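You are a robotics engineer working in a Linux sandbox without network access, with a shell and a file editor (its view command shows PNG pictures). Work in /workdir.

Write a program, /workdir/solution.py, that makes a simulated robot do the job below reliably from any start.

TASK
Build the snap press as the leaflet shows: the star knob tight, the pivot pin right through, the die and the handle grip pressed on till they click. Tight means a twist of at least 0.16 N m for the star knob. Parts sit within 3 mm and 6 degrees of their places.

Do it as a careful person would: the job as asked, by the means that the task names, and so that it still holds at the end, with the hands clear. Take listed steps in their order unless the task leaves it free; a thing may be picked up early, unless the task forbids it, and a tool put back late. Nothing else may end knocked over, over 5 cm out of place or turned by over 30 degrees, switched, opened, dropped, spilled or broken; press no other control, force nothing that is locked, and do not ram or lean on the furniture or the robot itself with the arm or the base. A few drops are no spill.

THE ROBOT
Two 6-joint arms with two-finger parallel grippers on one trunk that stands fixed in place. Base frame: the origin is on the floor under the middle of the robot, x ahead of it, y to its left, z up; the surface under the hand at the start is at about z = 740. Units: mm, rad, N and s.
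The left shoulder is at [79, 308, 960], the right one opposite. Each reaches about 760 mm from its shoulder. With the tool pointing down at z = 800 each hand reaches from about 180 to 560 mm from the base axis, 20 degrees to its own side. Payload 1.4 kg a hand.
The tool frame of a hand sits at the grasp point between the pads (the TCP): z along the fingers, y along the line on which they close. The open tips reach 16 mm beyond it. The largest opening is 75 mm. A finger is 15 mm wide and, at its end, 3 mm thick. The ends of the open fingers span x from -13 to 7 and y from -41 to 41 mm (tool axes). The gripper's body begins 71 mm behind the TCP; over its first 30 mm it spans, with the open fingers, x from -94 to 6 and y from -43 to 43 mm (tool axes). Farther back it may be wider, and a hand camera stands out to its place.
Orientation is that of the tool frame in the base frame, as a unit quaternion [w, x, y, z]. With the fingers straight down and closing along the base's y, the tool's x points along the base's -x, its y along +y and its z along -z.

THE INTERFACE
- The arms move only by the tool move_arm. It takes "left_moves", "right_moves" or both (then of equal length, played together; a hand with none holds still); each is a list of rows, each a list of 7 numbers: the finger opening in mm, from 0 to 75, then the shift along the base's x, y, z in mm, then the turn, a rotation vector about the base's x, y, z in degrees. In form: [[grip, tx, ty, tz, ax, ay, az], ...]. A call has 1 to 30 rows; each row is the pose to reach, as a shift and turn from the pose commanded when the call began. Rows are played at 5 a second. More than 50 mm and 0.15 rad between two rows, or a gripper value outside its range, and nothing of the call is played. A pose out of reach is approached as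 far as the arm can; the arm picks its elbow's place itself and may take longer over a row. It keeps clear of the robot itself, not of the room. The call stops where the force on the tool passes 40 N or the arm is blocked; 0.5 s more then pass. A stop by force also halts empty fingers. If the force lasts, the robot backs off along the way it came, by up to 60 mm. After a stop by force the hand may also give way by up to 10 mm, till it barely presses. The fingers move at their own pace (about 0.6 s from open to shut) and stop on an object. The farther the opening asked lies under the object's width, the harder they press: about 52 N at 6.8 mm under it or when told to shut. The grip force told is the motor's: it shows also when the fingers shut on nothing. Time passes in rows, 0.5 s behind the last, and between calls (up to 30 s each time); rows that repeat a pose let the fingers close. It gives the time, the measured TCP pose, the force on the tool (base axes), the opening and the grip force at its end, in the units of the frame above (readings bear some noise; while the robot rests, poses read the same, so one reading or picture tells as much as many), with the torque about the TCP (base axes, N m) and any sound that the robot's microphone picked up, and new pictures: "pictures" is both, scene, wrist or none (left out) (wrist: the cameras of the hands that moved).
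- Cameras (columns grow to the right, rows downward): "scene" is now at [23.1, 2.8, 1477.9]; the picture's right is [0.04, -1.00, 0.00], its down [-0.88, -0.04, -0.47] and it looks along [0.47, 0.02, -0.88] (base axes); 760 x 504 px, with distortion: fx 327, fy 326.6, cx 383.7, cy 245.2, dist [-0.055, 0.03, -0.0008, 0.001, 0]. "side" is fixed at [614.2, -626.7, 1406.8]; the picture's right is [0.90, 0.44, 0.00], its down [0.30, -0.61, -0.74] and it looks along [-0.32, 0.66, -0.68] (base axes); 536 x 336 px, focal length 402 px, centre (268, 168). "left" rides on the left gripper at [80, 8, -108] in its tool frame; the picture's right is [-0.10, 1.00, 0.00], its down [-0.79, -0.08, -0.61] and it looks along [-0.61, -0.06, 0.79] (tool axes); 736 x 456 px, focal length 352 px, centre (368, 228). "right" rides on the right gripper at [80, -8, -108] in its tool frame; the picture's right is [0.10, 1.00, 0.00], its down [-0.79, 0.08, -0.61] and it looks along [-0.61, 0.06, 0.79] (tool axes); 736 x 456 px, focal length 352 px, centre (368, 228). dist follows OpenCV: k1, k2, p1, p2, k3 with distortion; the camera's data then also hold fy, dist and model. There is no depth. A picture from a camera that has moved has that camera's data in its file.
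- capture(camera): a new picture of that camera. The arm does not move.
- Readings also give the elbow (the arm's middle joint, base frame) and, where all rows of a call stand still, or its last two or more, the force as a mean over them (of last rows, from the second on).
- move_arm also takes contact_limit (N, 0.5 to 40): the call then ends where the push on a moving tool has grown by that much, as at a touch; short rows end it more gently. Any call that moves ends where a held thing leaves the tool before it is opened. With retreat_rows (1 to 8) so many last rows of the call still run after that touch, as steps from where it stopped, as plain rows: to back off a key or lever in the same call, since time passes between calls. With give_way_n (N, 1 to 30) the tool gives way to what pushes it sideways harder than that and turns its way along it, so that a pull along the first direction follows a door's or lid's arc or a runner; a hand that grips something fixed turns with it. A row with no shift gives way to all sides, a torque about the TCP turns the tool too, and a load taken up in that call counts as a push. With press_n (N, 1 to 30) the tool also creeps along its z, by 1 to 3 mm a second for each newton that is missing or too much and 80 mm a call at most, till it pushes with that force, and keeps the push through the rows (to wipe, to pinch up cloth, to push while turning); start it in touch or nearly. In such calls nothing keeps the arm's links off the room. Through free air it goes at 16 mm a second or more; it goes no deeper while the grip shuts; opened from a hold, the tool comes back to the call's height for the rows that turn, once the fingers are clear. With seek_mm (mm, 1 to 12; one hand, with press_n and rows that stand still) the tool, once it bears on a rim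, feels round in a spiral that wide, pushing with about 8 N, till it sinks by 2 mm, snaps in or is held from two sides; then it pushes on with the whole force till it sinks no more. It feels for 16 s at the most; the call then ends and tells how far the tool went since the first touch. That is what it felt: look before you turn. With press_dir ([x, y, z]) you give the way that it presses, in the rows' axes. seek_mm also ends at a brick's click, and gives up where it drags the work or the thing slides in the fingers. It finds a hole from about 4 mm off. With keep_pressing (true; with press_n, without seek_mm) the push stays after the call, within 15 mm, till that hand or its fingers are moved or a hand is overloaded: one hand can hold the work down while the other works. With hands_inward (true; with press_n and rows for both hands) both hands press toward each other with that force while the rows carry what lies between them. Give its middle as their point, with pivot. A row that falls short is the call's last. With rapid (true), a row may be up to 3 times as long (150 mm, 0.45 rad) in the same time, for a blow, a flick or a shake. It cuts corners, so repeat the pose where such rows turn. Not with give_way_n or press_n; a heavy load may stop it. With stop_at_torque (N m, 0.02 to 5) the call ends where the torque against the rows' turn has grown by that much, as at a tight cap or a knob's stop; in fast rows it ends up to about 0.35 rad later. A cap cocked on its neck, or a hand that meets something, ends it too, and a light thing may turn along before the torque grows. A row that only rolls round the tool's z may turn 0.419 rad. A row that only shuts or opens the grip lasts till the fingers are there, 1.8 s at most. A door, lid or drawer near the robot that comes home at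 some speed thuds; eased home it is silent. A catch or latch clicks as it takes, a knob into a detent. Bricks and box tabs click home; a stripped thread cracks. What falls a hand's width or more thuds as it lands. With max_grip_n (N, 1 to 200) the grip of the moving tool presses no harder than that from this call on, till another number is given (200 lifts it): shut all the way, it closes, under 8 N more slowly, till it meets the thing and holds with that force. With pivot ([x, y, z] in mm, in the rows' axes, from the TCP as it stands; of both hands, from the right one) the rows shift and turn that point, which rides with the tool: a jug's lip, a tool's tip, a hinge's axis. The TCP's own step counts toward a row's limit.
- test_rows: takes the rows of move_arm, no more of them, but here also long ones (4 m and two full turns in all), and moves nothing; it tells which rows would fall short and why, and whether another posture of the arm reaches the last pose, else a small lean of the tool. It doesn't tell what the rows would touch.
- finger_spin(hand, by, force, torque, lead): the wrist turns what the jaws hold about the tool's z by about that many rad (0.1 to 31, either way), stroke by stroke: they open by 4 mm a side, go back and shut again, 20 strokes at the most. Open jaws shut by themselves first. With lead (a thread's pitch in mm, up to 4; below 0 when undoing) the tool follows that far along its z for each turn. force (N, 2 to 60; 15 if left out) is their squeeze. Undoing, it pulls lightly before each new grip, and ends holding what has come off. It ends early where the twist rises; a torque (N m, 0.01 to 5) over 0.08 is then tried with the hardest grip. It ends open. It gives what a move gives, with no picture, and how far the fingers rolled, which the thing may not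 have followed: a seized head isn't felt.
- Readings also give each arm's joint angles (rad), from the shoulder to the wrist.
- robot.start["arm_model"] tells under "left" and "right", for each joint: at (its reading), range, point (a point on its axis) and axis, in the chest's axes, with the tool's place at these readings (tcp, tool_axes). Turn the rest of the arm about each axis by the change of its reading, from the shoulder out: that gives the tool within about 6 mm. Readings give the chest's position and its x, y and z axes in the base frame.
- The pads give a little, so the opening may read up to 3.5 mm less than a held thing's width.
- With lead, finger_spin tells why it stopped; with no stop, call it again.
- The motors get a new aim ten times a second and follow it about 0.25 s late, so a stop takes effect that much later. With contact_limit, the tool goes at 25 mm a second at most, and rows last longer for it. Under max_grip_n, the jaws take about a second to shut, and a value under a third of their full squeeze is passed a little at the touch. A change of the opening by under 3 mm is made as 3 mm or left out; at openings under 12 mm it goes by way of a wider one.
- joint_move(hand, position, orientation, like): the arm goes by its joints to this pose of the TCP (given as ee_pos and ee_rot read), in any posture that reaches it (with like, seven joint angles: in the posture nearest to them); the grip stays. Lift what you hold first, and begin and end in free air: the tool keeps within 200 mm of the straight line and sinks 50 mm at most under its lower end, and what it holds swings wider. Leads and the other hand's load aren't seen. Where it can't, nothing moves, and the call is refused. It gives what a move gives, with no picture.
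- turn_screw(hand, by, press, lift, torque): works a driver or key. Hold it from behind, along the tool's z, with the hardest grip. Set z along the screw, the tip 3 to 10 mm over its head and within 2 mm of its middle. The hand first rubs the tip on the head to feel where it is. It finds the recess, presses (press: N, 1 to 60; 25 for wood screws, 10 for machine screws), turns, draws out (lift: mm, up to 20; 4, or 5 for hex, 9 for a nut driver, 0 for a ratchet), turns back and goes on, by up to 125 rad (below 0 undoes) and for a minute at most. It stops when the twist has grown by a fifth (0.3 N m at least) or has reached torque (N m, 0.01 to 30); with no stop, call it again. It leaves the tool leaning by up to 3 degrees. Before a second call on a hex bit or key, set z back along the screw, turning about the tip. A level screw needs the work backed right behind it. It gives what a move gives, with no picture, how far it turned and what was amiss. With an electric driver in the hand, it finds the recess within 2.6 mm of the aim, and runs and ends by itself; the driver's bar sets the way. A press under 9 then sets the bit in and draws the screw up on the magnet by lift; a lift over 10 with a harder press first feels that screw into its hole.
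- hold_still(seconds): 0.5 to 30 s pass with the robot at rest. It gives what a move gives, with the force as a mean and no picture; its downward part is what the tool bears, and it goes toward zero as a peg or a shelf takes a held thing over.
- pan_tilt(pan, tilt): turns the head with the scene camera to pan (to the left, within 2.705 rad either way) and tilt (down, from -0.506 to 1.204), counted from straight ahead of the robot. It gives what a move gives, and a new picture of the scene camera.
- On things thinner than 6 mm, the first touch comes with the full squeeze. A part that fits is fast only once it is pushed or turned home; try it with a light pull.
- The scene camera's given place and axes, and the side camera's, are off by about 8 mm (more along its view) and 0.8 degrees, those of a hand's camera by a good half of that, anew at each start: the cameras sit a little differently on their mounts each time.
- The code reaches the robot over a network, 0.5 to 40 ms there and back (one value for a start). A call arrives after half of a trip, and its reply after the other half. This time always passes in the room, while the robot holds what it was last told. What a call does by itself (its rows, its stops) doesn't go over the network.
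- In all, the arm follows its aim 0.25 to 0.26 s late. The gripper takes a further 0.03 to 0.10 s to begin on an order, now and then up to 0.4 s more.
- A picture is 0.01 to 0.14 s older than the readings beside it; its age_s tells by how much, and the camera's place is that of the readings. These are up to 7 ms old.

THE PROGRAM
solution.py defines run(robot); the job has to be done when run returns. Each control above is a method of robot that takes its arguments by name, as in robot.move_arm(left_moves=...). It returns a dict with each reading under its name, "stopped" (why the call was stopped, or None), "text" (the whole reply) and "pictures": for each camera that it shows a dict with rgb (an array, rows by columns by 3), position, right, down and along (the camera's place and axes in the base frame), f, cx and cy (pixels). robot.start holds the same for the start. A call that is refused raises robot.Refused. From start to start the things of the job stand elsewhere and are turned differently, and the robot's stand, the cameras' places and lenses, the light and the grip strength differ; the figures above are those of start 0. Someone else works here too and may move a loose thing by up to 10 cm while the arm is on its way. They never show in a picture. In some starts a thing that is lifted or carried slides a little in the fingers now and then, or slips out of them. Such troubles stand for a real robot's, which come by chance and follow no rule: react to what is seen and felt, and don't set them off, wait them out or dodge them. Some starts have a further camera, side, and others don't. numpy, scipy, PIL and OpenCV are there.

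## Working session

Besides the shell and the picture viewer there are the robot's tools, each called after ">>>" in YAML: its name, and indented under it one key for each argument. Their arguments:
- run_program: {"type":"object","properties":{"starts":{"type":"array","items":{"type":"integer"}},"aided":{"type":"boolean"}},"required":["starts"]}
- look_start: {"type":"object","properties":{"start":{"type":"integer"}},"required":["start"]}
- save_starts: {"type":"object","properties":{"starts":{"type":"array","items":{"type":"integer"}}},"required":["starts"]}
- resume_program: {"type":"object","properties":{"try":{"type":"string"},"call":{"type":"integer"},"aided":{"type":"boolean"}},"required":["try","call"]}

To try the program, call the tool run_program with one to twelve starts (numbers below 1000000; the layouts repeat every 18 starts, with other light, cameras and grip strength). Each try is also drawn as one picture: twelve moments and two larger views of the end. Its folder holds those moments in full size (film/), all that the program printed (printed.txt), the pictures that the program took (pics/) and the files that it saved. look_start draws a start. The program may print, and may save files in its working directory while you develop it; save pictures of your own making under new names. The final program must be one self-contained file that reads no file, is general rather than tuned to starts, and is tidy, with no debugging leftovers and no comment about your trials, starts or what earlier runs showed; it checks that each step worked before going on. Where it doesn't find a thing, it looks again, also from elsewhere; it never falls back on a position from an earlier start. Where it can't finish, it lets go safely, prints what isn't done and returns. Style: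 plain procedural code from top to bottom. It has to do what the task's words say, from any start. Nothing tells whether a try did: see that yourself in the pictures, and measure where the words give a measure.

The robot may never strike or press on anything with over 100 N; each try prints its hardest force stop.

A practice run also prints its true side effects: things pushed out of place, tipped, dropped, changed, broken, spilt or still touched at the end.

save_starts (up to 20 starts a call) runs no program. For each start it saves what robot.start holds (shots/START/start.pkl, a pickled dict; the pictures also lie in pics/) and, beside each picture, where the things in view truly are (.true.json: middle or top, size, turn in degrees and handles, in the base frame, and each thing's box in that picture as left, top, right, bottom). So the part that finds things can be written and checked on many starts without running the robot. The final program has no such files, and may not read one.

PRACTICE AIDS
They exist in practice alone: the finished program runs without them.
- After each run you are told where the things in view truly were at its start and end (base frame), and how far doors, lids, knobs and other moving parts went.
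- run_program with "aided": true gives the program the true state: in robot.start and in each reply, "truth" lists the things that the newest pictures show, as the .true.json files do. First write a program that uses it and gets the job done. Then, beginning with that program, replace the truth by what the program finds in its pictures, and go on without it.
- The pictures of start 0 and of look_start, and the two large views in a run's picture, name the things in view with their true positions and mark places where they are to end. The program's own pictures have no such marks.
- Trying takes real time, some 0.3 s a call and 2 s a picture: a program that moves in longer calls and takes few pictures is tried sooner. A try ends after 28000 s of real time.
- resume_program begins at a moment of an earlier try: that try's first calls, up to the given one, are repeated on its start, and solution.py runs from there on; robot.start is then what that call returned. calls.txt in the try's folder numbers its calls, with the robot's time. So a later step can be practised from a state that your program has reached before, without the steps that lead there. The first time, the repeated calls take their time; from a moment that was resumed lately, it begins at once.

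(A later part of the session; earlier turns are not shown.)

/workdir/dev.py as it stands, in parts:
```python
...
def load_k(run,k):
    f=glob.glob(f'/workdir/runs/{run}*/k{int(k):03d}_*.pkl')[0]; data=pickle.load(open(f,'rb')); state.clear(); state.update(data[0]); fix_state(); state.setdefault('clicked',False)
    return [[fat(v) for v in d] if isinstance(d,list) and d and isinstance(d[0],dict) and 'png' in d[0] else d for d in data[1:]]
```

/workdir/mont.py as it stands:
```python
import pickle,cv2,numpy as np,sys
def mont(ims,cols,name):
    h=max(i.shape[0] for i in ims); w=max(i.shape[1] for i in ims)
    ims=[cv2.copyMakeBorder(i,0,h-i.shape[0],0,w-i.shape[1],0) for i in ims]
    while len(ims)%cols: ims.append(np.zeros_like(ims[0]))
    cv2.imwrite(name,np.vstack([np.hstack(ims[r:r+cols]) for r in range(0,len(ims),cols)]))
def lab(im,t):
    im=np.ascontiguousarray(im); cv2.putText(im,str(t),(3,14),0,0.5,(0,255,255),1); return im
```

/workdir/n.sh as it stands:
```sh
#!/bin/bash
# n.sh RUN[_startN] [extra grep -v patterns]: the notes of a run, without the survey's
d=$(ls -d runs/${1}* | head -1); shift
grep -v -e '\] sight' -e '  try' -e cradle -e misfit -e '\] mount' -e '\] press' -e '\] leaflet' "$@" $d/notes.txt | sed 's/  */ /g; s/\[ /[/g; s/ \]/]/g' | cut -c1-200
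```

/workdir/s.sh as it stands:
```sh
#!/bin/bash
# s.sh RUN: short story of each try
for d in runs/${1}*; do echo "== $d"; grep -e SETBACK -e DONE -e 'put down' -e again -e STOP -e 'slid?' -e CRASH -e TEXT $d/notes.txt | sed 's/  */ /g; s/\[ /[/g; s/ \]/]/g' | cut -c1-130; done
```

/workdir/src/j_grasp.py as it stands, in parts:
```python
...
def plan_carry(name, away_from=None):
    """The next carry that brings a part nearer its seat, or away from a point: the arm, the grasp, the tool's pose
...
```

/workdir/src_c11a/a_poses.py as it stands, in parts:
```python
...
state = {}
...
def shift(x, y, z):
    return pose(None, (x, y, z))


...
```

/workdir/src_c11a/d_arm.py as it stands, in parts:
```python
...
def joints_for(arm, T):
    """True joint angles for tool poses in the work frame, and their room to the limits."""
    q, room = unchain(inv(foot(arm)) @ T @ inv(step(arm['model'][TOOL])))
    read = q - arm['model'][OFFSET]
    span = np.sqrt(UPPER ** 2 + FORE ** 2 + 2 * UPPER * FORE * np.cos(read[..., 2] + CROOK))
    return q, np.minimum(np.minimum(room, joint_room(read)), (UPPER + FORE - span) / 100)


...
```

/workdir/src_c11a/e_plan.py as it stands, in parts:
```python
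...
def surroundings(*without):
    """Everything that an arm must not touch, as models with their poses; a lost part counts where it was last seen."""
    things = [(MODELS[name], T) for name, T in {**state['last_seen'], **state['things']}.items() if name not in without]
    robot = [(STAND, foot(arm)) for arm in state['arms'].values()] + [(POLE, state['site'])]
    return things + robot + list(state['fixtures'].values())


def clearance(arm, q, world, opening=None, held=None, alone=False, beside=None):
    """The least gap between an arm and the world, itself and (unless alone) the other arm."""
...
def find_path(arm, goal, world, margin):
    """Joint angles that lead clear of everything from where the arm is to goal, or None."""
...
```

```bash
cd /workdir; ./s.sh 049 | grep -v 'slid?' | cut -c1-120; ./n.sh 049_start119 -e anchor -e ' feed ' | awk '/DONE die/{f=1} f' | cut -c1-170 | head -12; wc -l /tmp/mc1.txt; grep -e FAIL -e LOOP -e 'reach 0.0[0-4]' /tmp/mc1.txt; pgrep -af t55
```

```text
== runs/049_start115
[100 51] TEXT ['heard: snap'] {}
[107 53] DONE die k017@157 [0.1 0.6 0.1 2.4 -0.2 -0.] True
[146 58] DONE head k030@212 [-1.2 -0.4 0.7 -1.3 0.2 -0.7] False
[559 79] DONE knob k054@658 [-0.6 -0.5 0.7 -0.5 -0.1 0.] False
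[564 84] SETBACK the spring is not where it was k056@664
[579 89] again spring k058@690 0.67 [-127.45 47.43 9.78]
[627 100] DONE spring k073@756 [-0.7 -0. -0.5 -0.6 0.9 -0.] False
[671 109] DONE ram k090@820 [-0. 0.3 0.2 0.1 -0.1 0.] False
[762 123] DONE lever k115@943 [-1. -1. -0.1 -0.5 -0.4 -0.4] False
[826 134] DONE pin k131@1030 [0.2 0. 0.6 0.3 0.4 -0.] False
[886 146] TEXT ['heard: snap'] {}
[894 147] DONE grip k146@1118 [-2.5 1.1 -2.2 -1. -1.3 -0.] True
== runs/049_start116
[83 54] TEXT ['heard: snap'] {}
[90 56] DONE die k015@138 [-0.2 -0. -0.2 2. 0. 0.] True
[131 64] DONE head k030@197 [-0.6 0.5 -0.7 -0.8 0.4 -0.2] False
[218 78] SETBACK the cameras do not show the knob in the hand k046@302
[220 79] put down knob [-136.27 159.67 16.87] 1.0 0
[258 80] SETBACK something is in the way of the knob k049@344
[259 80] put down knob [-132.39 -20.85 0.] 0.87 0
[497 104] DONE knob k073@615 [-0. 0. 0.2 0.3 -0.6 -0.] False
[550 112] DONE spring k092@690 [0.4 -0.1 -3.9 0.1 0.5 -0.] False
[599 118] DONE ram k109@759 [-0. -0.3 0.3 -0.1 0.1 0.] False
[659 128] DONE lever k130@845 [0.9 0. 0.1 -0.3 -1.1 -0.] False
[729 139] DONE pin k146@938 [0.2 -0. 0.8 -0.1 0.5 -0.] False
[729 146] SETBACK no free way for the right arm k147@938
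[799 151] TEXT ['heard: snap'] {}
[808 155] DONE grip k164@1039 [-0.7 1.6 0.6 -0.6 0.5 0.] True
== runs/049_start119
[87 55] TEXT ['heard: snap'] {}
[95 57] DONE die k015@143 [-0.1 0.5 -0.1 2.1 0.5 -0.] True
[97 60] SETBACK no free way for the right arm k016@145
[100 62] SETBACK no free way for the right arm k018@149
[101 64] SETBACK no free way for the right arm k020@151
[102 66] SETBACK no free way for the right arm k022@153
[103 68] SETBACK no free way for the right arm k024@155
[104 70] SETBACK no free way for the right arm k026@157
[105 71] SETBACK no free way for the right arm k028@159
[106 73] SETBACK no free way for the right arm k030@161
[107 75] SETBACK no free way for the right arm k032@163
== runs/049_start121
[48 63] SETBACK the right camera finds no place to watch from k010@86
[102 71] TEXT ['heard: snap'] {}
[110 73] DONE die k025@170 [-0.2 0.8 0.1 3. 0.9 -0.] True
[127 77] put down head [-156.86 37.53 19.] 1.0 0
[239 108] DONE head k057@337 [-0.5 1.8 1.4 -1.1 -1. -0.4] False
[377 135] SETBACK the knob does not go in k091@517
[712 146] DONE knob k106@874 [0.1 -0.5 -0. 0.2 -0.9 0.] False
[818 167] DONE spring k137@1018 [-0.8 0.9 -0.8 -0.7 0.3 -0.] False
[868 175] DONE ram k154@1088 [-0. -0.1 0.3 -0.1 -0.1 0.] False
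[931 186] DONE lever k177@1179 [-0.9 -0.4 0. -0.8 -0.8 -1.] False
[993 197] DONE pin k193@1264 [-0.1 -0.1 0.4 0.2 -0.2 -0.] False
[1061 207] TEXT ['heard: snap'] {}
[1071 209] DONE grip k212@1366 [-2.1 1.6 -1.7 -1.3 -1.3 0.] True
[1072 225] SETBACK the left camera finds no place to watch from k213@1368
[1073 243] SETBACK the left camera finds no place to watch from k214@1370
== runs/049_start122
[139 71] TEXT ['heard: snap'] {}
[147 73] DONE die k027@209 [0.1 -0.5 -0.6 2.6 0.4 -0.] True
[191 80] DONE head k042@271 [-0.6 -0.7 0.7 -1.2 0.2 -0.2] False
[533 95] DONE knob k058@636 [-0.5 -0.5 0.7 -0.7 0.5 -0.] False
[586 107] DONE spring k073@707 [-0.5 0.3 -1. -0.2 -2. 0.] False
[637 116] DONE ram k090@778 [-0.1 0. -0.2 -0.1 0.1 0.] False
[678 122] DONE lever k105@837 [0.1 0.9 -0.1 -0.3 -0. 0.4] False
[678 155] SETBACK no way to hold the pin k106@837
[680 191] SETBACK no way to hold the pin k108@840
[684 197] DONE lever k111@849 [0. -0.2 -0.4 -0.2 -1.7 0.6] False
[684 232] SETBACK no way to hold the pin k112@849
[686 265] SETBACK no way to hold the pin k114@852
[690 268] DONE lever k117@861 [0.5 0.4 -0.5 -0.2 -0.5 0.5] False
[699 274] put down pin [-71.66 -163.61 3.36] 0.57 0
[794 289] DONE pin k136@992 [-0. 0.1 0.9 -0.2 -0.1 0.] False
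[859 300] TEXT ['heard: snap'] {}
[872 302] DONE grip k155@1094 [2.9 -0.6 -2.7 0.6 2.3 0.] True
[95 57] DONE die k015@143 [-0.1 0.5 -0.1 2.1 0.5 -0.] True
[95 58] plan head right direct score 0.95 start 0.98 goal 1.0 sure 0.96 w 38.0 lean 50.82 best [0. 1.] [1. 1.]
[97 60] SETBACK no free way for the right arm k016@145
[99 61] base k017@148 1.0 0.71 0.71 [0.7 0. -0. 0. -0. -0.1]
[99 61] plan head right direct score 0.95 start 0.98 goal 1.0 sure 0.96 w 38.0 lean 50.82 best [0. 1.] [1. 1.]
[100 62] SETBACK no free way for the right arm k018@149
[100 63] base k019@150 1.05 0.71 0.71 [0.7 0.1 -0. 0. -0. -0.2]
[100 63] plan head right direct score 0.95 start 0.98 goal 1.0 sure 0.96 w 38.0 lean 50.82 best [0. 1.] [1. 1.]
[101 64] SETBACK no free way for the right arm k020@151
[101 64] base k021@152 0.99 0.71 0.71 [0.8 0.1 -0. 0. -0. -0.1]
[101 65] plan head right direct score 0.95 start 0.98 goal 1.0 sure 0.96 w 38.0 lean 50.82 best [0. 1.] [1. 1.]
[102 66] SETBACK no free way for the right arm k022@153
320 /tmp/mc1.txt
6 045_start103 [485.  56.] pin rest 1 [ 66. 271.  25.] reach 0.16 ['FAIL'] 31
14 045_start118 [476. 156.] pin rest 1 [ -8. 223.  25.] reach 0.16 ['FAIL'] 116
22 047_start112 [489.  -5.] pin rest 1 [-170.  168.   25.] reach 0.16 ['FAIL'] 51
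24 046_start108 [449. -61.] die rest 3 [106. 186.   3.] reach 0.16 ['FAIL'] 37
30 046_start136 [493. 160.] pin rest 1 [-16. 260.  25.] reach 0.16 ['FAIL'] 40
45 039_start91 [432.   1.] lever rest 1 [-82. 322.   8.] reach 0.61 ['FAIL'] 26
54 045_start105 [578.  49.] pin rest 1 [ 86. 118.  25.] reach 0.05 ['FAIL'] 19
62 046_start114 [500. 166.] pin rest 1 [-77. 150.  25.] reach 0.16 ['FAIL'] 35
70 047_start112 [489.  -5.] pin rest 1 [ 75. -58.  25.] reach 0.11 ['FAIL'] 30
77 046_start136 [493. 160.] lever rest 1 [-166.  -55.    9.] reach 0.67 ['FAIL'] 17
94 045_start117 [540.  58.] pin rest 0 [-209. -207.   -3.] reach 0.01 ['r'] 5
102 047_start110 [486.  86.] pin rest 1 [ 52. 312.  25.] reach 0.16 ['FAIL'] 33
106 047_start112 [489.  -5.] knob rest 3 [ -72. -159.   16.] reach 0.01 ['l'] 7
110 039_start93 [482.   8.] pin rest 1 [-199. -334.   16.] reach 0.16 ['FAIL'] 29
118 046_start120 [500.  48.] pin rest 1 [-148.  298.   25.] reach 0.16 ['FAIL'] 32
125 039_start91 [432.   1.] lever rest 1 [-74. 158.   9.] reach 0.52 ['FAIL'] 23
126 045_start103 [485.  56.] pin rest 1 [-59.  64.  25.] reach 0.10 ['FAIL'] 40
134 047_start112 [489.  -5.] pin rest 1 [ 66. -93.  25.] reach 0.12 ['FAIL'] 34
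142 046_start124 [492.  37.] pin rest 0 [-206.  100.   -3.] reach 0.01 ['l', 'r'] 9
150 045_start106 [496.  49.] pin rest 1 [-166.  -27.   25.] reach 0.16 ['FAIL'] 41
152 046_start136 [493. 160.] die rest 3 [  0. -97.  28.] reach 0.18 ['FAIL'] 55
160 047_start111 [482.  23.] die rest 3 [-204.  263.    3.] reach 0.23 ['FAIL'] 53
169 047_start110 [486.  86.] head rest 2 [  15. -217.   19.] reach 0.65 ['FAIL'] 10
176 047_start112 [489.  -5.] die rest 3 [ 86. 222.  12.] reach 0.16 ['FAIL'] 38
181 039_start91 [432.   1.] lever rest 1 [ 74. 119.   8.] reach 0.42 ['FAIL'] 23
182 045_start106 [496.  49.] pin rest 1 [-24.  30.  41.] reach 0.05 ['FAIL'] 43
186 039_start90 [426. -34.] knob rest 4 [ -5. -11.  28.] reach 0.00 ['FAIL'] 43
190 047_start113 [531. 120.] pin rest 1 [-148. -110.   25.] reach 0.16 ['FAIL'] 31
198 046_start114 [500. 166.] pin rest 1 [ -5. 236.  25.] reach 0.16 ['FAIL'] 37
206 045_start117 [540.  58.] pin rest 0 [ 76. -39.   6.] reach 0.00 ['FAIL'] 28
214 046_start108 [449. -61.] pin rest 0 [-157. -246.    6.] reach 0.04 ['r', 'r'] 8
230 045_start118 [476. 156.] pin rest 1 [-130. -171.   25.] reach 0.16 ['FAIL'] 29
238 046_start108 [449. -61.] pin rest 1 [ 82. 195.  25.] reach 0.16 ['FAIL'] 44
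241 039_start90 [426. -34.] head rest 2 [  81. -308.   19.] reach 0.65 ['FAIL'] 15
256 046_start114 [500. 166.] die rest 3 [-64. 317.  12.] reach 0.23 ['FAIL'] 29
261 045_start105 [578.  49.] lever rest 0 [10. 72. 24.] reach 0.07 ['FAIL'] 11
264 047_start110 [486.  86.] die rest 1 [ -36. -189.   10.] reach 0.00 ['l'] 6
270 045_start118 [476. 156.] pin rest 0 [-69.  -4.   6.] reach 0.02 ['r', 'r'] 6
278 039_start91 [432.   1.] pin rest 1 [-157.  300.   25.] reach 0.16 ['FAIL'] 32
286 045_start106 [496.  49.] pin rest 1 [-102.  216.   25.] reach 0.16 ['FAIL'] 29
299 045_start106 [496.  49.] spring rest 0 [ -9. -22.  26.] reach 0.00 ['FAIL'] 33
302 046_start124 [492.  37.] pin rest 1 [-182.  126.   25.] reach 0.16 ['FAIL'] 32
310 047_start111 [482.  23.] pin rest 0 [-44. 289.   6.] reach 0.00 ['FAIL'] 25
312 039_start90 [426. -34.] die rest 2 [ 17. 341.   2.] reach 0.03 ['l', 'l'] 7
```

View /workdir/runs/049_start119/film.png

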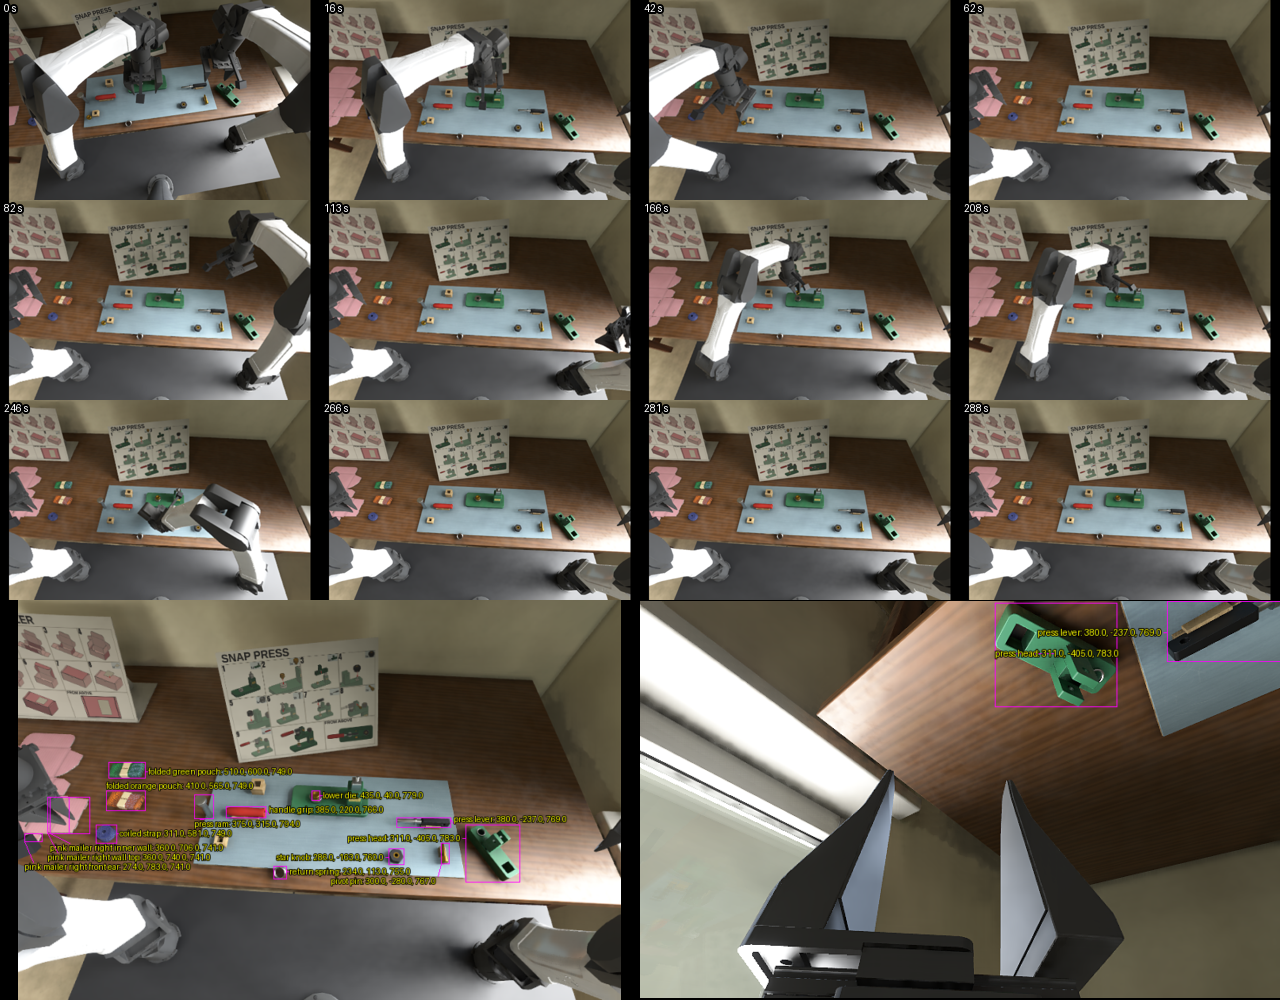

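```bash
cd /workdir && cat > t56.py <<'E'
from dev import *
import dev
np.set_printoptions(precision=2,suppress=True,linewidth=250)
load_k('049_start119',16)
arm,G,w,T,place=plan_carry('head')
q,room=joints_for(arm,T@shift(0,0,-45)); print(q,room,arm['q'],arm['opening'],T)
names=list(state['things'])+['standL','standR','pole']+list(state['fixtures'])
for n,item in zip(names,surroundings()):
    print(n,clearance(arm,np.array([arm['q'],q]),[item],alone=True))
print('self',clearance(arm,np.array([arm['q'],q]),[],alone=True),clearance(arm,np.array([arm['q'],q]),[]))
qq=np.linspace(arm['q'],q,15)
for n,item in zip(names,surroundings()):
    c=clearance(arm,qq,[item],alone=True)
    if c.min()<20: print(n,c.round())
print(clearance(arm,qq,[],alone=True).round())
for m in (15,7.5,3): print(m,find_path(arm,q,surroundings(),m))
E
python3 t56.py
```

```text
plan head right direct score 0.91 start 0.98 goal 1.0 sure 0.93 w 38.0 lean 28.48 best [0.02 1.  ] [1. 1.]
[-0.55  0.12  0.9  -1.27  0.43  1.  ] 0.5712547504998295 [ 1.01  0.64  0.41 -1.47 -0.44  1.57] 54.0 [[  -0.77   -0.48    0.42 -125.45]
 [  -0.43    0.88    0.23 -406.51]
 [  -0.48   -0.     -0.88   18.86]
 [   0.      0.      0.      1.  ]]
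base [30.19 40.  ]
board [40. 40.]
leaflet [40. 40.]
head [40.   14.32]
grip [40. 40.]
lever [40. 40.]
pin [40. 40.]
die [35.61 40.  ]
ram [40. 40.]
spring [40. 40.]
knob [40. 40.]
standL [38.48 40.  ]
standR [40.    3.93]
pole [40. 40.]
table [34.01 40.  ]
board [25.01 40.  ]
520 [40. 40.]
700 [40. 40.]
-520 [40. 40.]
-700 [40. 40.]
self [40. 40.] [40. 40.]
base [ 30.  16. -17.  -4.   5.  33.  40.  40.  40.  40.  40.  40.  40.  40.  40.]
board [40. 40. 40. 40. 40. 34. 11. 10. 12. 28. 40. 40. 40. 40. 40.]
head [40. 40. 40. 40. 40. 40. 40. 40. 40. 38. 25. 17.  5.  7. 14.]
lever [40. 40. 40. 35. 11.  8.  1. -4. -0. 14. 36. 40. 40. 40. 40.]
standR [40. 40. 40. 40. 40. 40. 40. 40. 40. 40. 40. 40. 40. 32.  4.]
[40. 40. 40. 40. 40. 40. 40. 40. 40. 40. 40. 40. 40. 40. 40.]
15 None
7.5 [array([ 1.01,  0.64,  0.41, -1.47, -0.44,  1.57]), array([ 0.82,  0.21,  0.33, -1.57, -0.24,  1.77]), array([ 0.2 ,  0.26,  0.61, -1.43,  0.23,  0.94]), array([-0.55,  0.12,  0.9 , -1.27,  0.43,  1.  ])]
3 [array([ 1.01,  0.64,  0.41, -1.47, -0.44,  1.57]), array([ 0.52,  0.24,  0.25, -0.91,  0.04,  1.64]), array([-0.55,  0.12,  0.9 , -1.27,  0.43,  1.  ])]
```

```bash
cd /workdir && ./n.sh 049_start122 -e anchor -e ' feed ' | awk '/DONE lever k105/{f=1} /DONE pin/{exit} f' | cut -c1-170 | head -32; ./n.sh 049_start122 | grep 'found'; echo; ./n.sh 049_start116 -e anchor -e ' feed ' | awk '/DONE head/{f=1} /strokes/{exit} f' | cut -c1-190 | head -60
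```

```text
[678 122] DONE lever k105@837 [0.1 0.9 -0.1 -0.3 -0. 0.4] False
[678 155] plan pin left direct score 0.0 start 0.0 goal 0.45 sure 0.27 w 15.0 lean 21.97 best [0.15 0.88] [1. 1.]
[678 155] SETBACK no way to hold the pin k106@837
[680 156] base k107@840 2.42 0.53 0.53 [1.5 0.5 -0. 0. -0. -0.4]
[680 191] plan pin left direct score 0.0 start 0.0 goal 0.45 sure 0.27 w 15.0 lean 21.97 best [0.15 0.88] [1. 1.]
[680 191] SETBACK no way to hold the pin k108@840
[680 191] base k109@841 2.39 0.53 0.53 [1.5 0.5 -0. 0. -0. -0.4]
[682 192] watch [1.79 -16.73 209.8] own [-280.16 328.98 203.75] 1908
[684 197] watch [-192.66 -156.48 52.53] own [2.25 -11.75 210.09] 183
[684 197] receiver head 0.65 160 [0. -0.1 -0.1 -0.2 -0. 0.]
[684 197] measure lever k110@849 0.55 [145, 91] [0.49 0.67] by [0.3 -0.7 -0.6 0. -1.7 0.2] seat [0. -0.2 -0.4 -0.2 -1.7 0.6] sd [0.87 0.57 0.45]
[684 197] DONE lever k111@849 [0. -0.2 -0.4 -0.2 -1.7 0.6] False
[684 232] plan pin left direct score 0.0 start 0.0 goal 0.45 sure 0.27 w 15.0 lean 21.97 best [0.15 0.88] [1. 1.]
[684 232] SETBACK no way to hold the pin k112@849
[686 232] base k113@852 2.39 0.53 0.53 [1.5 0.5 -0. 0. -0. -0.4]
[686 265] plan pin left direct score 0.0 start 0.0 goal 0.45 sure 0.27 w 15.0 lean 21.97 best [0.15 0.88] [1. 1.]
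[686 265] SETBACK no way to hold the pin k114@852
[686 265] base k115@853 2.41 0.53 0.53 [1.5 0.6 -0. 0. -0. -0.4]
[688 266] watch [37.86 15.86 136.22] own [-279.72 329.35 203.74] 1963
[690 267] watch [-142.05 22.53 57.29] own [37.07 16.09 139.25] 1292
[690 267] receiver head 0.52 192 [0. -0.1 0.1 -0.3 0. -0.1]
[690 268] measure lever k116@861 0.73 [179, 170] [0.68 0.8] by [0.7 0.6 0. 0. 1.2 -0.2] seat [0.5 0.4 -0.5 -0.2 -0.5 0.5] sd [0.26 0.28 0.28]
[690 268] DONE lever k117@861 [0.5 0.4 -0.5 -0.2 -0.5 0.5] False
[690 274] plan pin right [-71.66 -163.61 3.36] score 0.01 start 0.85 goal 0.0 sure 0.25 w 15.0 lean 16.33 best [0.15 0.88] [1. 1.]
[693 274] last look pin k118@865 0.54 58 [0.53 0.17 0.03]
[698 274] at grasp [0.5 0.3 0.8 0. 0.4 0.2] [-0.5 -0.6 0.1] 14.3
[699 274] hold pin k119@872 w 14.6 score 0.69 56 [0.2 0.1 -0.4 0. -0.4 -0.3] F [-0.3 -0.3 -0.9]
[699 274] put down pin [-71.66 -163.61 3.36] 0.57 0
[700 274] hold pin k120@874 w 14.6 score 0.48 53 [0.3 0. -0.5 0.1 -0.5 -0.3] F [0.3 0.3 -0.8]
[726 274] eased [-0.1 0.5 -0.1 -0.1 0.3 -0.2] [-0.2 -0.2 0.2]
[726 274] down [1.1 0.1 0.4 0.6 -0.6 0.3] [-0.2 -0.2 0.2]
[729 274] lies 0.35 [0. 2. 0.2 -0.6 -0. 0.3]
[32 26] found head 0.67 [11.29 -198.5 43.39]
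[32 26] found grip 1.08 [-49.83 219.8 16.87]
[32 26] found lever 0.91 [-54.79 -237.26 19.74]
[32 27] found pin 0.69 [-134.86 -280.29 17.2]
[32 31] found die 0.65 [-196.15 242.04 2.85]
[32 37] found ram 0.48 [-97.67 385.31 35.69]
[32 42] found spring 0.64 [79.89 152.17 10.04]
[32 50] found knob 0.7 [-79.94 -129.09 11.55]

[131 64] DONE head k030@197 [-0.6 0.5 -0.7 -0.8 0.4 -0.2] False
[131 68] plan knob left direct score 0.99 start 1.0 goal 1.0 sure 0.99 w 31.0 lean 43.51 best [1. 1.] [1. 1.]
[135 68] last look knob k031@202 0.64 92 [-0.19 -0.19 0.26]
[140 68] at grasp [-2. -1. 1.3 0.3 -0.2 -0.] [-0.5 1. 1.2] 31.6
[141 69] slid? 0.43 0.4 [3.1 0.1 -8. -0.4 -5.9 -0.]
[141 69] hold knob k032@209 w 31.6 score 0.43 85 [-0.5 0.1 -0.5 -0.2 0.1 0.2] F [0.2 0.2 -3.]
[142 69] hold knob k033@211 w 31.6 score 0.5 84 [-0.9 0.1 0.1 -0. 0.4 0.1] F [-2.3 -0.5 -1.2]
[144 71] watch [-107.68 -87.9 -66.25] own [-28.91 133.77 41.02] 1017
[150 71] hold knob k034@221 w 31.6 score 0.49 74 [-0.9 0.1 0.1 -0. 0.4 0.1] F [-3.1 2. -2.2]
[150 71] measure knob k035@222 0.41 [72, 90] [0.51 0.36] by [-1.7 1. -0.5 -0. 1. 0.3] seat [-0.3 -2.3 39. -1. -0.3 -0.] sd [0.5 0.79 0.56]
[153 71] hold knob k036@226 w 31.6 score 0.44 67 [-0.9 0.1 0.1 -0. 1.2 0.1] F [-1.5 0.2 -0.3]
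[153 71] measure knob k037@227 0.38 [68, 102] [0.47 0.34] by [-0.6 0.6 -0.6 -0.2 0. 0.1] seat [0.1 -0.1 36.3 0. -0.3 0.] sd [0.49 0.78 0.53]
[159 71] hold knob k038@234 w 31.6 score 0.4 48 [-0.7 0.2 -0.2 0.1 1.5 0.] F [2. -1.7 -0.2]
[159 71] measure knob k039@235 0.37 [48, 101] [0.43 0.36] by [0.4 -1. -0.1 -0.6 -0.4 -0.] seat [1.5 0.2 25.5 0.6 -0.5 0.] sd [0.51 0.76 0.46]
[159 71] hold knob k040@236 w 31.6 score 0.4 48 [-0.7 0.2 -0.2 0.1 1.6 0.] F [2. -1.7 -0.2]
[161 73] watch [-119.32 67.34 -70.82] own [-109.09 -86.99 -70.57] 1054
[161 75] slid2? 0.3 0.25 0.47 0.17 [-3.6 -1. -2.4 0.5 -0.2 -1.3]
[161 75] measure knob k041@241 0.47 [51, 96, 84] [0.17 0.53 0.59] by [0.6 0.7 5.7 2.1 -0.3 0.2] seat [0.6 0.7 31. 0.3 1.7 0.] sd [0.36 0.38 0.32]
[214 75] eased [-5.5 -3. 16. -0.5 0.5 -0.3] [1.18 2.37 9.5]
[214 75] hold knob k042@295 w 31.3 score 0.27 27 [3.2 0.7 0.8 0.1 0. 0.1] F [-2.6 0.5 9.5]
[214 76] slid2? 0.25 0.23 0.41 0.34 [-3.5 -0.1 -5.2 0.1 2.9 0.5]
[214 76] measure knob k043@296 0.41 [23, 68] [0.34 0.46] by [1.9 0.2 5.9 -0.2 -2.9 -0.3] seat [3.7 -2.7 21.9 2.5 -0.1 0.] sd [0.61 0.49 0.54]
[216 76] bears left [-0.1 2.6 3.5 -0.4 -0.1 0.9] [-0.1 0.1 7.]
[217 77] slid? 0.21 0.4 [-17.7 1. -2.5 0.3 5.5 -0.2]
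[217 77] hold knob k044@300 w 31.3 score 0.4 45 [0. 0. 0. 0. -0. 0.] F [4.8 -0.1 1.5]
[217 78] slid2? 0.26 0.14 0.38 0.13 [17.1 0.4 8. -0.4 -8.8 0.]
[217 78] measure knob k045@301 0.38 [15, 72] [0.13 0.46] by [5.5 -0.7 -16.9 -0.4 8.8 0.1] seat [7.1 -4.7 24.6 -3.3 -2.4 -0.] sd [0.69 0.51 0.51]
[218 78] SETBACK the cameras do not show the knob in the hand k046@302
[220 78] base k047@305 1.78 0.49 0.49 [1.2 -0.3 0. 0. 0. 0.3]
[220 79] put down knob [-136.27 159.67 16.87] 1.0 0
[221 79] slid? 0.2 0.6 [6.8 0.2 3.7 -0.3 1.2 0.4]
[221 79] hold knob k048@307 w 31.3 score 0.6 85 [-0. 0. 0. -0. -0. 0.] F [-1.8 -0. 1.4]
[257 80] eased [1.4 -1.3 27.6 0.3 -0.3 0.5] [-0.9 0.8 0.5]
[258 80] SETBACK something is in the way of the knob k049@344
[259 80] base k050@346 1.61 0.49 0.49 [1.1 -0.3 0. 0. 0. 0.3]
[259 80] put down knob [-132.39 -20.85 0.] 0.87 0
[260 81] slid? 0.43 0.42 [0.3 -0.2 -0.3 -0.1 0.4 0.]
[260 81] hold knob k051@348 w 31.3 score 0.43 84 [0.1 -0.2 -0.1 -0.1 -0.1 0.2] F [-2.4 2.1 1.8]
[287 81] eased [1.5 -0.8 1.4 -0.1 -0.2 0.2] [0.6 -0.3 -0.5]
[287 81] down [-1.8 0.3 1.4 0.2 0.1 0.2] [0.6 -0.3 -0.5]
[290 81] lies 0.55 [-3. 0.5 0.2 0. -0.1 -1.8]
[290 84] plan knob left direct score 0.99 start 1.0 goal 1.0 sure 0.99 w 31.0 lean 43.37 best [1. 1.] [1. 1.]
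[292 85] last look knob k052@382 0.57 92 [-0.36 0.4 0.14]
[297 85] at grasp [-1. 0.4 0.5 -0.2 -0.3 0.3] [-0.6 1.1 0.9] 32.0
[298 85] hold knob k053@389 w 32.0 score 0.49 84 [-0.2 -0.1 -0.7 -0.2 1. 0.1] F [1.8 -2.5 -0.5]
[299 85] hold knob k054@391 w 32.0 score 0.5 85 [-0.7 0.1 0.1 -0. 1.4 0.] F [-1.6 1.1 -0.1]
[301 86] watch [-117.42 50.36 -62.48] own [-29.27 135. 40.65] 987
[305 86] hold knob k055@399 w 32.0 score 0.46 61 [-0.8 0. 0. -0. 2.4 0.1] F [0.2 -0.6 -0.3]
[305 87] slid2? 0.32 0.23 0.39 0.22 [-6.4 -0.8 -3.3 0.1 5. 0.1]
[305 87] measure knob k056@400 0.32 [60, 90] [0.48 0.23] by [0.2 1.6 1.1 0.6 -1.6 -0.4] seat [-1.6 -0.3 37.2 1.3 1.3 -0.] sd [0.6 0.64 0.54]
[307 87] hold knob k057@403 w 32.0 score 0.46 55 [-0.8 0.1 0.1 0. 2.4 -0.] F [7.2 -3.1 -0.2]
[307 89] slid2? 0.35 0.28 0.36 0.2 [-8.7 -0.5 -3.1 -0.1 5.2 -0.]
[307 89] measure knob k058@404 0.35 [55, 89] [0.49 0.28] by [-1.1 0.7 0.4 -0. 0.3 -0.1] seat [-0.4 -1.1 36.8 0. -0.2 0.] sd [0.58 0.65 0.52]
[309 89] hold knob k059@407 w 32.0 score 0.57 28 [-0.8 0.1 0.1 0.1 0.7 -0.] F [3.6 -0.8 0.2]
[309 90] slid2? 0.31 0.25 0.43 0.3 [-6.7 -0.7 -3.6 0.5 2.5 -0.2]
[309 90] measure knob k060@408 0.43 [41, 85] [0.3 0.51] by [-0.5 -1.4 5.8 -0. -1.2 0.3] seat [1.3 -1.3 30.9 1.1 0.2 -0.] sd [0.57 0.47 0.47]
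[314 91] slid? 0.14 0.62 [4.1 0.2 6.9 0.1 -2.5 -0.1]
[314 91] hold knob k061@414 w 32.0 score 0.62 28 [-0. 0. 0. -0. -0. -0.] F [0.3 0.1 -0.3]
[314 92] slid2? 0.23 0.13 0.43 0.15 [-6.7 -0.7 -9.3 0.2 3.1 0.5]
[314 92] measure knob k062@415 0.43 [25, 75] [0.15 0.54] by [2.6 0.8 11. -0.1 -3.1 -0.5] seat [-1.3 0.9 29.1 0.4 0. 0.] sd [0.58 0.5 0.54]
```

```bash
cd /workdir && python3 vk.py 049_start116 39,41,43,56,60 knob; ./n.sh 049_start121 -e anchor -e ' feed ' | awk '/DONE head/{f=1} /strokes/{exit} f' | cut -c1-175 | grep -v -e ' hold ' -e watch | head -50
```

```text
[239 108] DONE head k057@337 [-0.5 1.8 1.4 -1.1 -1. -0.4] False
[239 111] plan knob left direct score 0.99 start 1.0 goal 1.0 sure 0.99 w 31.0 lean 50.02 best [1. 1.] [1. 1.]
[242 111] last look knob k058@341 0.57 82 [-0.01 1.93 0.01]
[249 111] at grasp [-0.2 -0.2 0.4 -0.2 -0.2 -0.2] [-0.6 1. 0.4] 32.9
[255 117] measure knob k062@359 0.48 [58, 101] [0.4 0.54] by [-1.8 -0.8 -1.3 -0.4 -1. -0.3] seat [1.2 -2.2 35.9 1. -0.4 0.] sd [0.57 0.68 0.47]
[258 117] measure knob k064@364 0.53 [54, 101] [0.47 0.58] by [-1. 0.5 0.3 0.2 -0.4 0.3] seat [-0.8 -1. 36.6 0.5 0.4 -0.] sd [0.61 0.69 0.48]
[260 117] measure knob k066@368 0.5 [41, 101] [0.34 0.58] by [-0.3 0.4 -0. -0.1 0.9 -0.3] seat [-0.5 0.3 25.7 -1.1 -0.5 0.] sd [0.59 0.69 0.44]
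[262 120] slid2? 0.44 0.31 0.4 0.27 [-1.9 0.7 2.5 -0. 0.3 0.1]
[262 120] measure knob k068@374 0.44 [41, 99, 96] [0.31 0.58 0.36] by [0.8 -2.6 1.2 0.2 1.1 0.4] seat [2.1 1.2 26.9 -2.2 -0.3 0.] sd [0.5 0.4 0.35]
[293 120] eased [-0.6 -0.9 17.4 0.3 -0. -0.2] [-0.2 -0.7 -0.5]
[293 121] measure knob k070@407 0.53 [19, 95] [0.43 0.58] by [-0. -1.9 -0. -0.2 -0.6 0.2] seat [2.8 -0.6 17.4 0.6 0.2 0.] sd [1.04 0.49 0.85]
[295 121] measure knob k072@411 0.51 [39, 99] [0.34 0.6] by [-0.2 -0.3 0.4 -0.2 -0.4 -0.1] seat [0.1 -0.2 25.7 0.4 -0.3 -0.] sd [1.01 0.46 0.67]
[297 122] measure knob k074@417 0.57 [40, 98, 94] [0.38 0.62 0.63] by [0. 0.7 0.3 0.5 0. 0.1] seat [-0.6 -0.1 25.4 0.4 0.2 0.] sd [0.31 0.38 0.36]
[311 122] eased [-0.7 1.5 7.7 0.5 0.5 -0.] [0.99 2.8 0.1]
[311 122] measure knob k076@433 0.61 [11, 76] [0.78 0.62] by [-0.2 4. -1.4 -0. -1.1 -0.4] seat [-5.6 -0.8 6.4 0.6 0.5 -0.] sd [0.43 1.08 0.61]
[317 123] slid? 0.26 0.38 [-0.8 0.8 -0.9 -0. -3.6 0.4]
[317 123] measure knob k078@441 0.57 [47, 91] [0.37 0.7] by [-1.3 -0.1 -1.4 -0.4 -4.5 -0.1] seat [2.1 0.9 26.9 -0.6 -0.9 0.] sd [0.34 0.73 0.46]
[319 131] measure knob k080@447 0.54 [46, 90, 63] [0.35 0.68 0.52] by [0.2 -2.2 1.5 0.1 0.5 0.1] seat [4.2 1. 28.4 -1. -0.7 -0.] sd [0.33 0.42 0.35]
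[352 131] eased [-0.3 1.4 15.5 0.9 0. -0.3] [0.79 1.01 -0.1]
[352 131] measure knob k082@482 0.52 [18, 105] [0.46 0.55] by [-0.5 -1.5 -0.7 0.1 0.3 0.3] seat [0.1 -0.8 14.9 -0.3 1. -0.] sd [0.88 0.51 0.78]
[356 131] measure knob k084@488 0.56 [36, 103] [0.43 0.62] by [0.5 1.1 1.2 -0. -0.4 -0.2] seat [-0.7 1.3 27. 0.6 -0.2 -0.] sd [0.91 0.48 0.56]
[359 132] measure knob k086@493 0.56 [37, 109] [0.48 0.6] by [-0.5 0.6 -0.1 -0.3 0.2 0.] seat [-1. -0.2 25.9 -0.1 -0.4 0.] sd [0.88 0.47 0.61]
[361 135] slid2? 0.48 0.11 0.52 0.45 [-3.9 1.6 2.8 -0.6 3.5 0.4]
[361 135] measure knob k088@499 0.48 [38, 82, 107] [0.11 0.52 0.59] by [-0.8 -0.2 -0.8 0.1 0.8 0.1] seat [-0.2 -1.8 27. -1. -0.4 -0.] sd [0.34 0.39 0.34]
[376 135] eased [-1. 3.1 8.8 0.6 0.5 -0.4] [-0.31 1.1 0.3]
[376 135] measure knob k090@516 0.52 [13, 88] [0.69 0.51] by [-1.5 2.2 -2.3 0.1 2.3 0.1] seat [-5.4 -2.5 6.5 -2.8 0.7 0.] sd [0.55 0.84 0.6]
[377 135] SETBACK the knob does not go in k091@517
[379 136] base k092@520 5.11 0.52 0.51 [-3. 0.3 -0. 0. 0. -1.1]
[387 138] measure knob k095@532 0.54 [60, 91] [0.45 0.61] by [2.1 0. 0.6 0.1 -2.7 -0.2] seat [0.5 1.5 38.5 2.8 -0. -0.] sd [0.38 0.68 0.42]
[389 138] measure knob k097@536 0.58 [56, 93] [0.5 0.65] by [0.1 0.1 0.1 0.1 0.1 -0.1] seat [0.1 0.4 36.7 -0. 0.4 0.] sd [0.38 0.67 0.42]
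[394 138] measure knob k099@543 0.56 [44, 95] [0.44 0.64] by [0.4 0.5 -0.8 -0.3 0.3 -0.1] seat [-0.7 0.8 24. -0.4 -0.2 0.] sd [0.37 0.68 0.38]
[396 140] measure knob k101@549 0.57 [45, 94, 90] [0.44 0.63 0.61] by [0.2 -0.9 0.6 0.2 0.1 -0.] seat [0.1 1.1 24.4 -0.5 0. 0.] sd [0.32 0.31 0.28]
[408 140] eased [-0.4 0.9 7.1 0.3 0.1 0.1] [0.6 0.21 -0.6]
[408 140] measure knob k103@563 0.61 [13, 120] [0.73 0.61] by [-0.1 -0.2 0.8 0.1 0.3 0.] seat [-0.6 -0.5 7.9 -0.4 0.4 0.] sd [0.87 0.51 0.73]
[411 141] measure knob k104@568 0.52 [8, 120] [0.26 0.55] by [-0.6 -0.1 0.2 -0.4 0.2 -1.3] seat [-0.3 -0.9 8.2 -0.6 -0.1 0.] sd [0.94 0.54 0.77]
```

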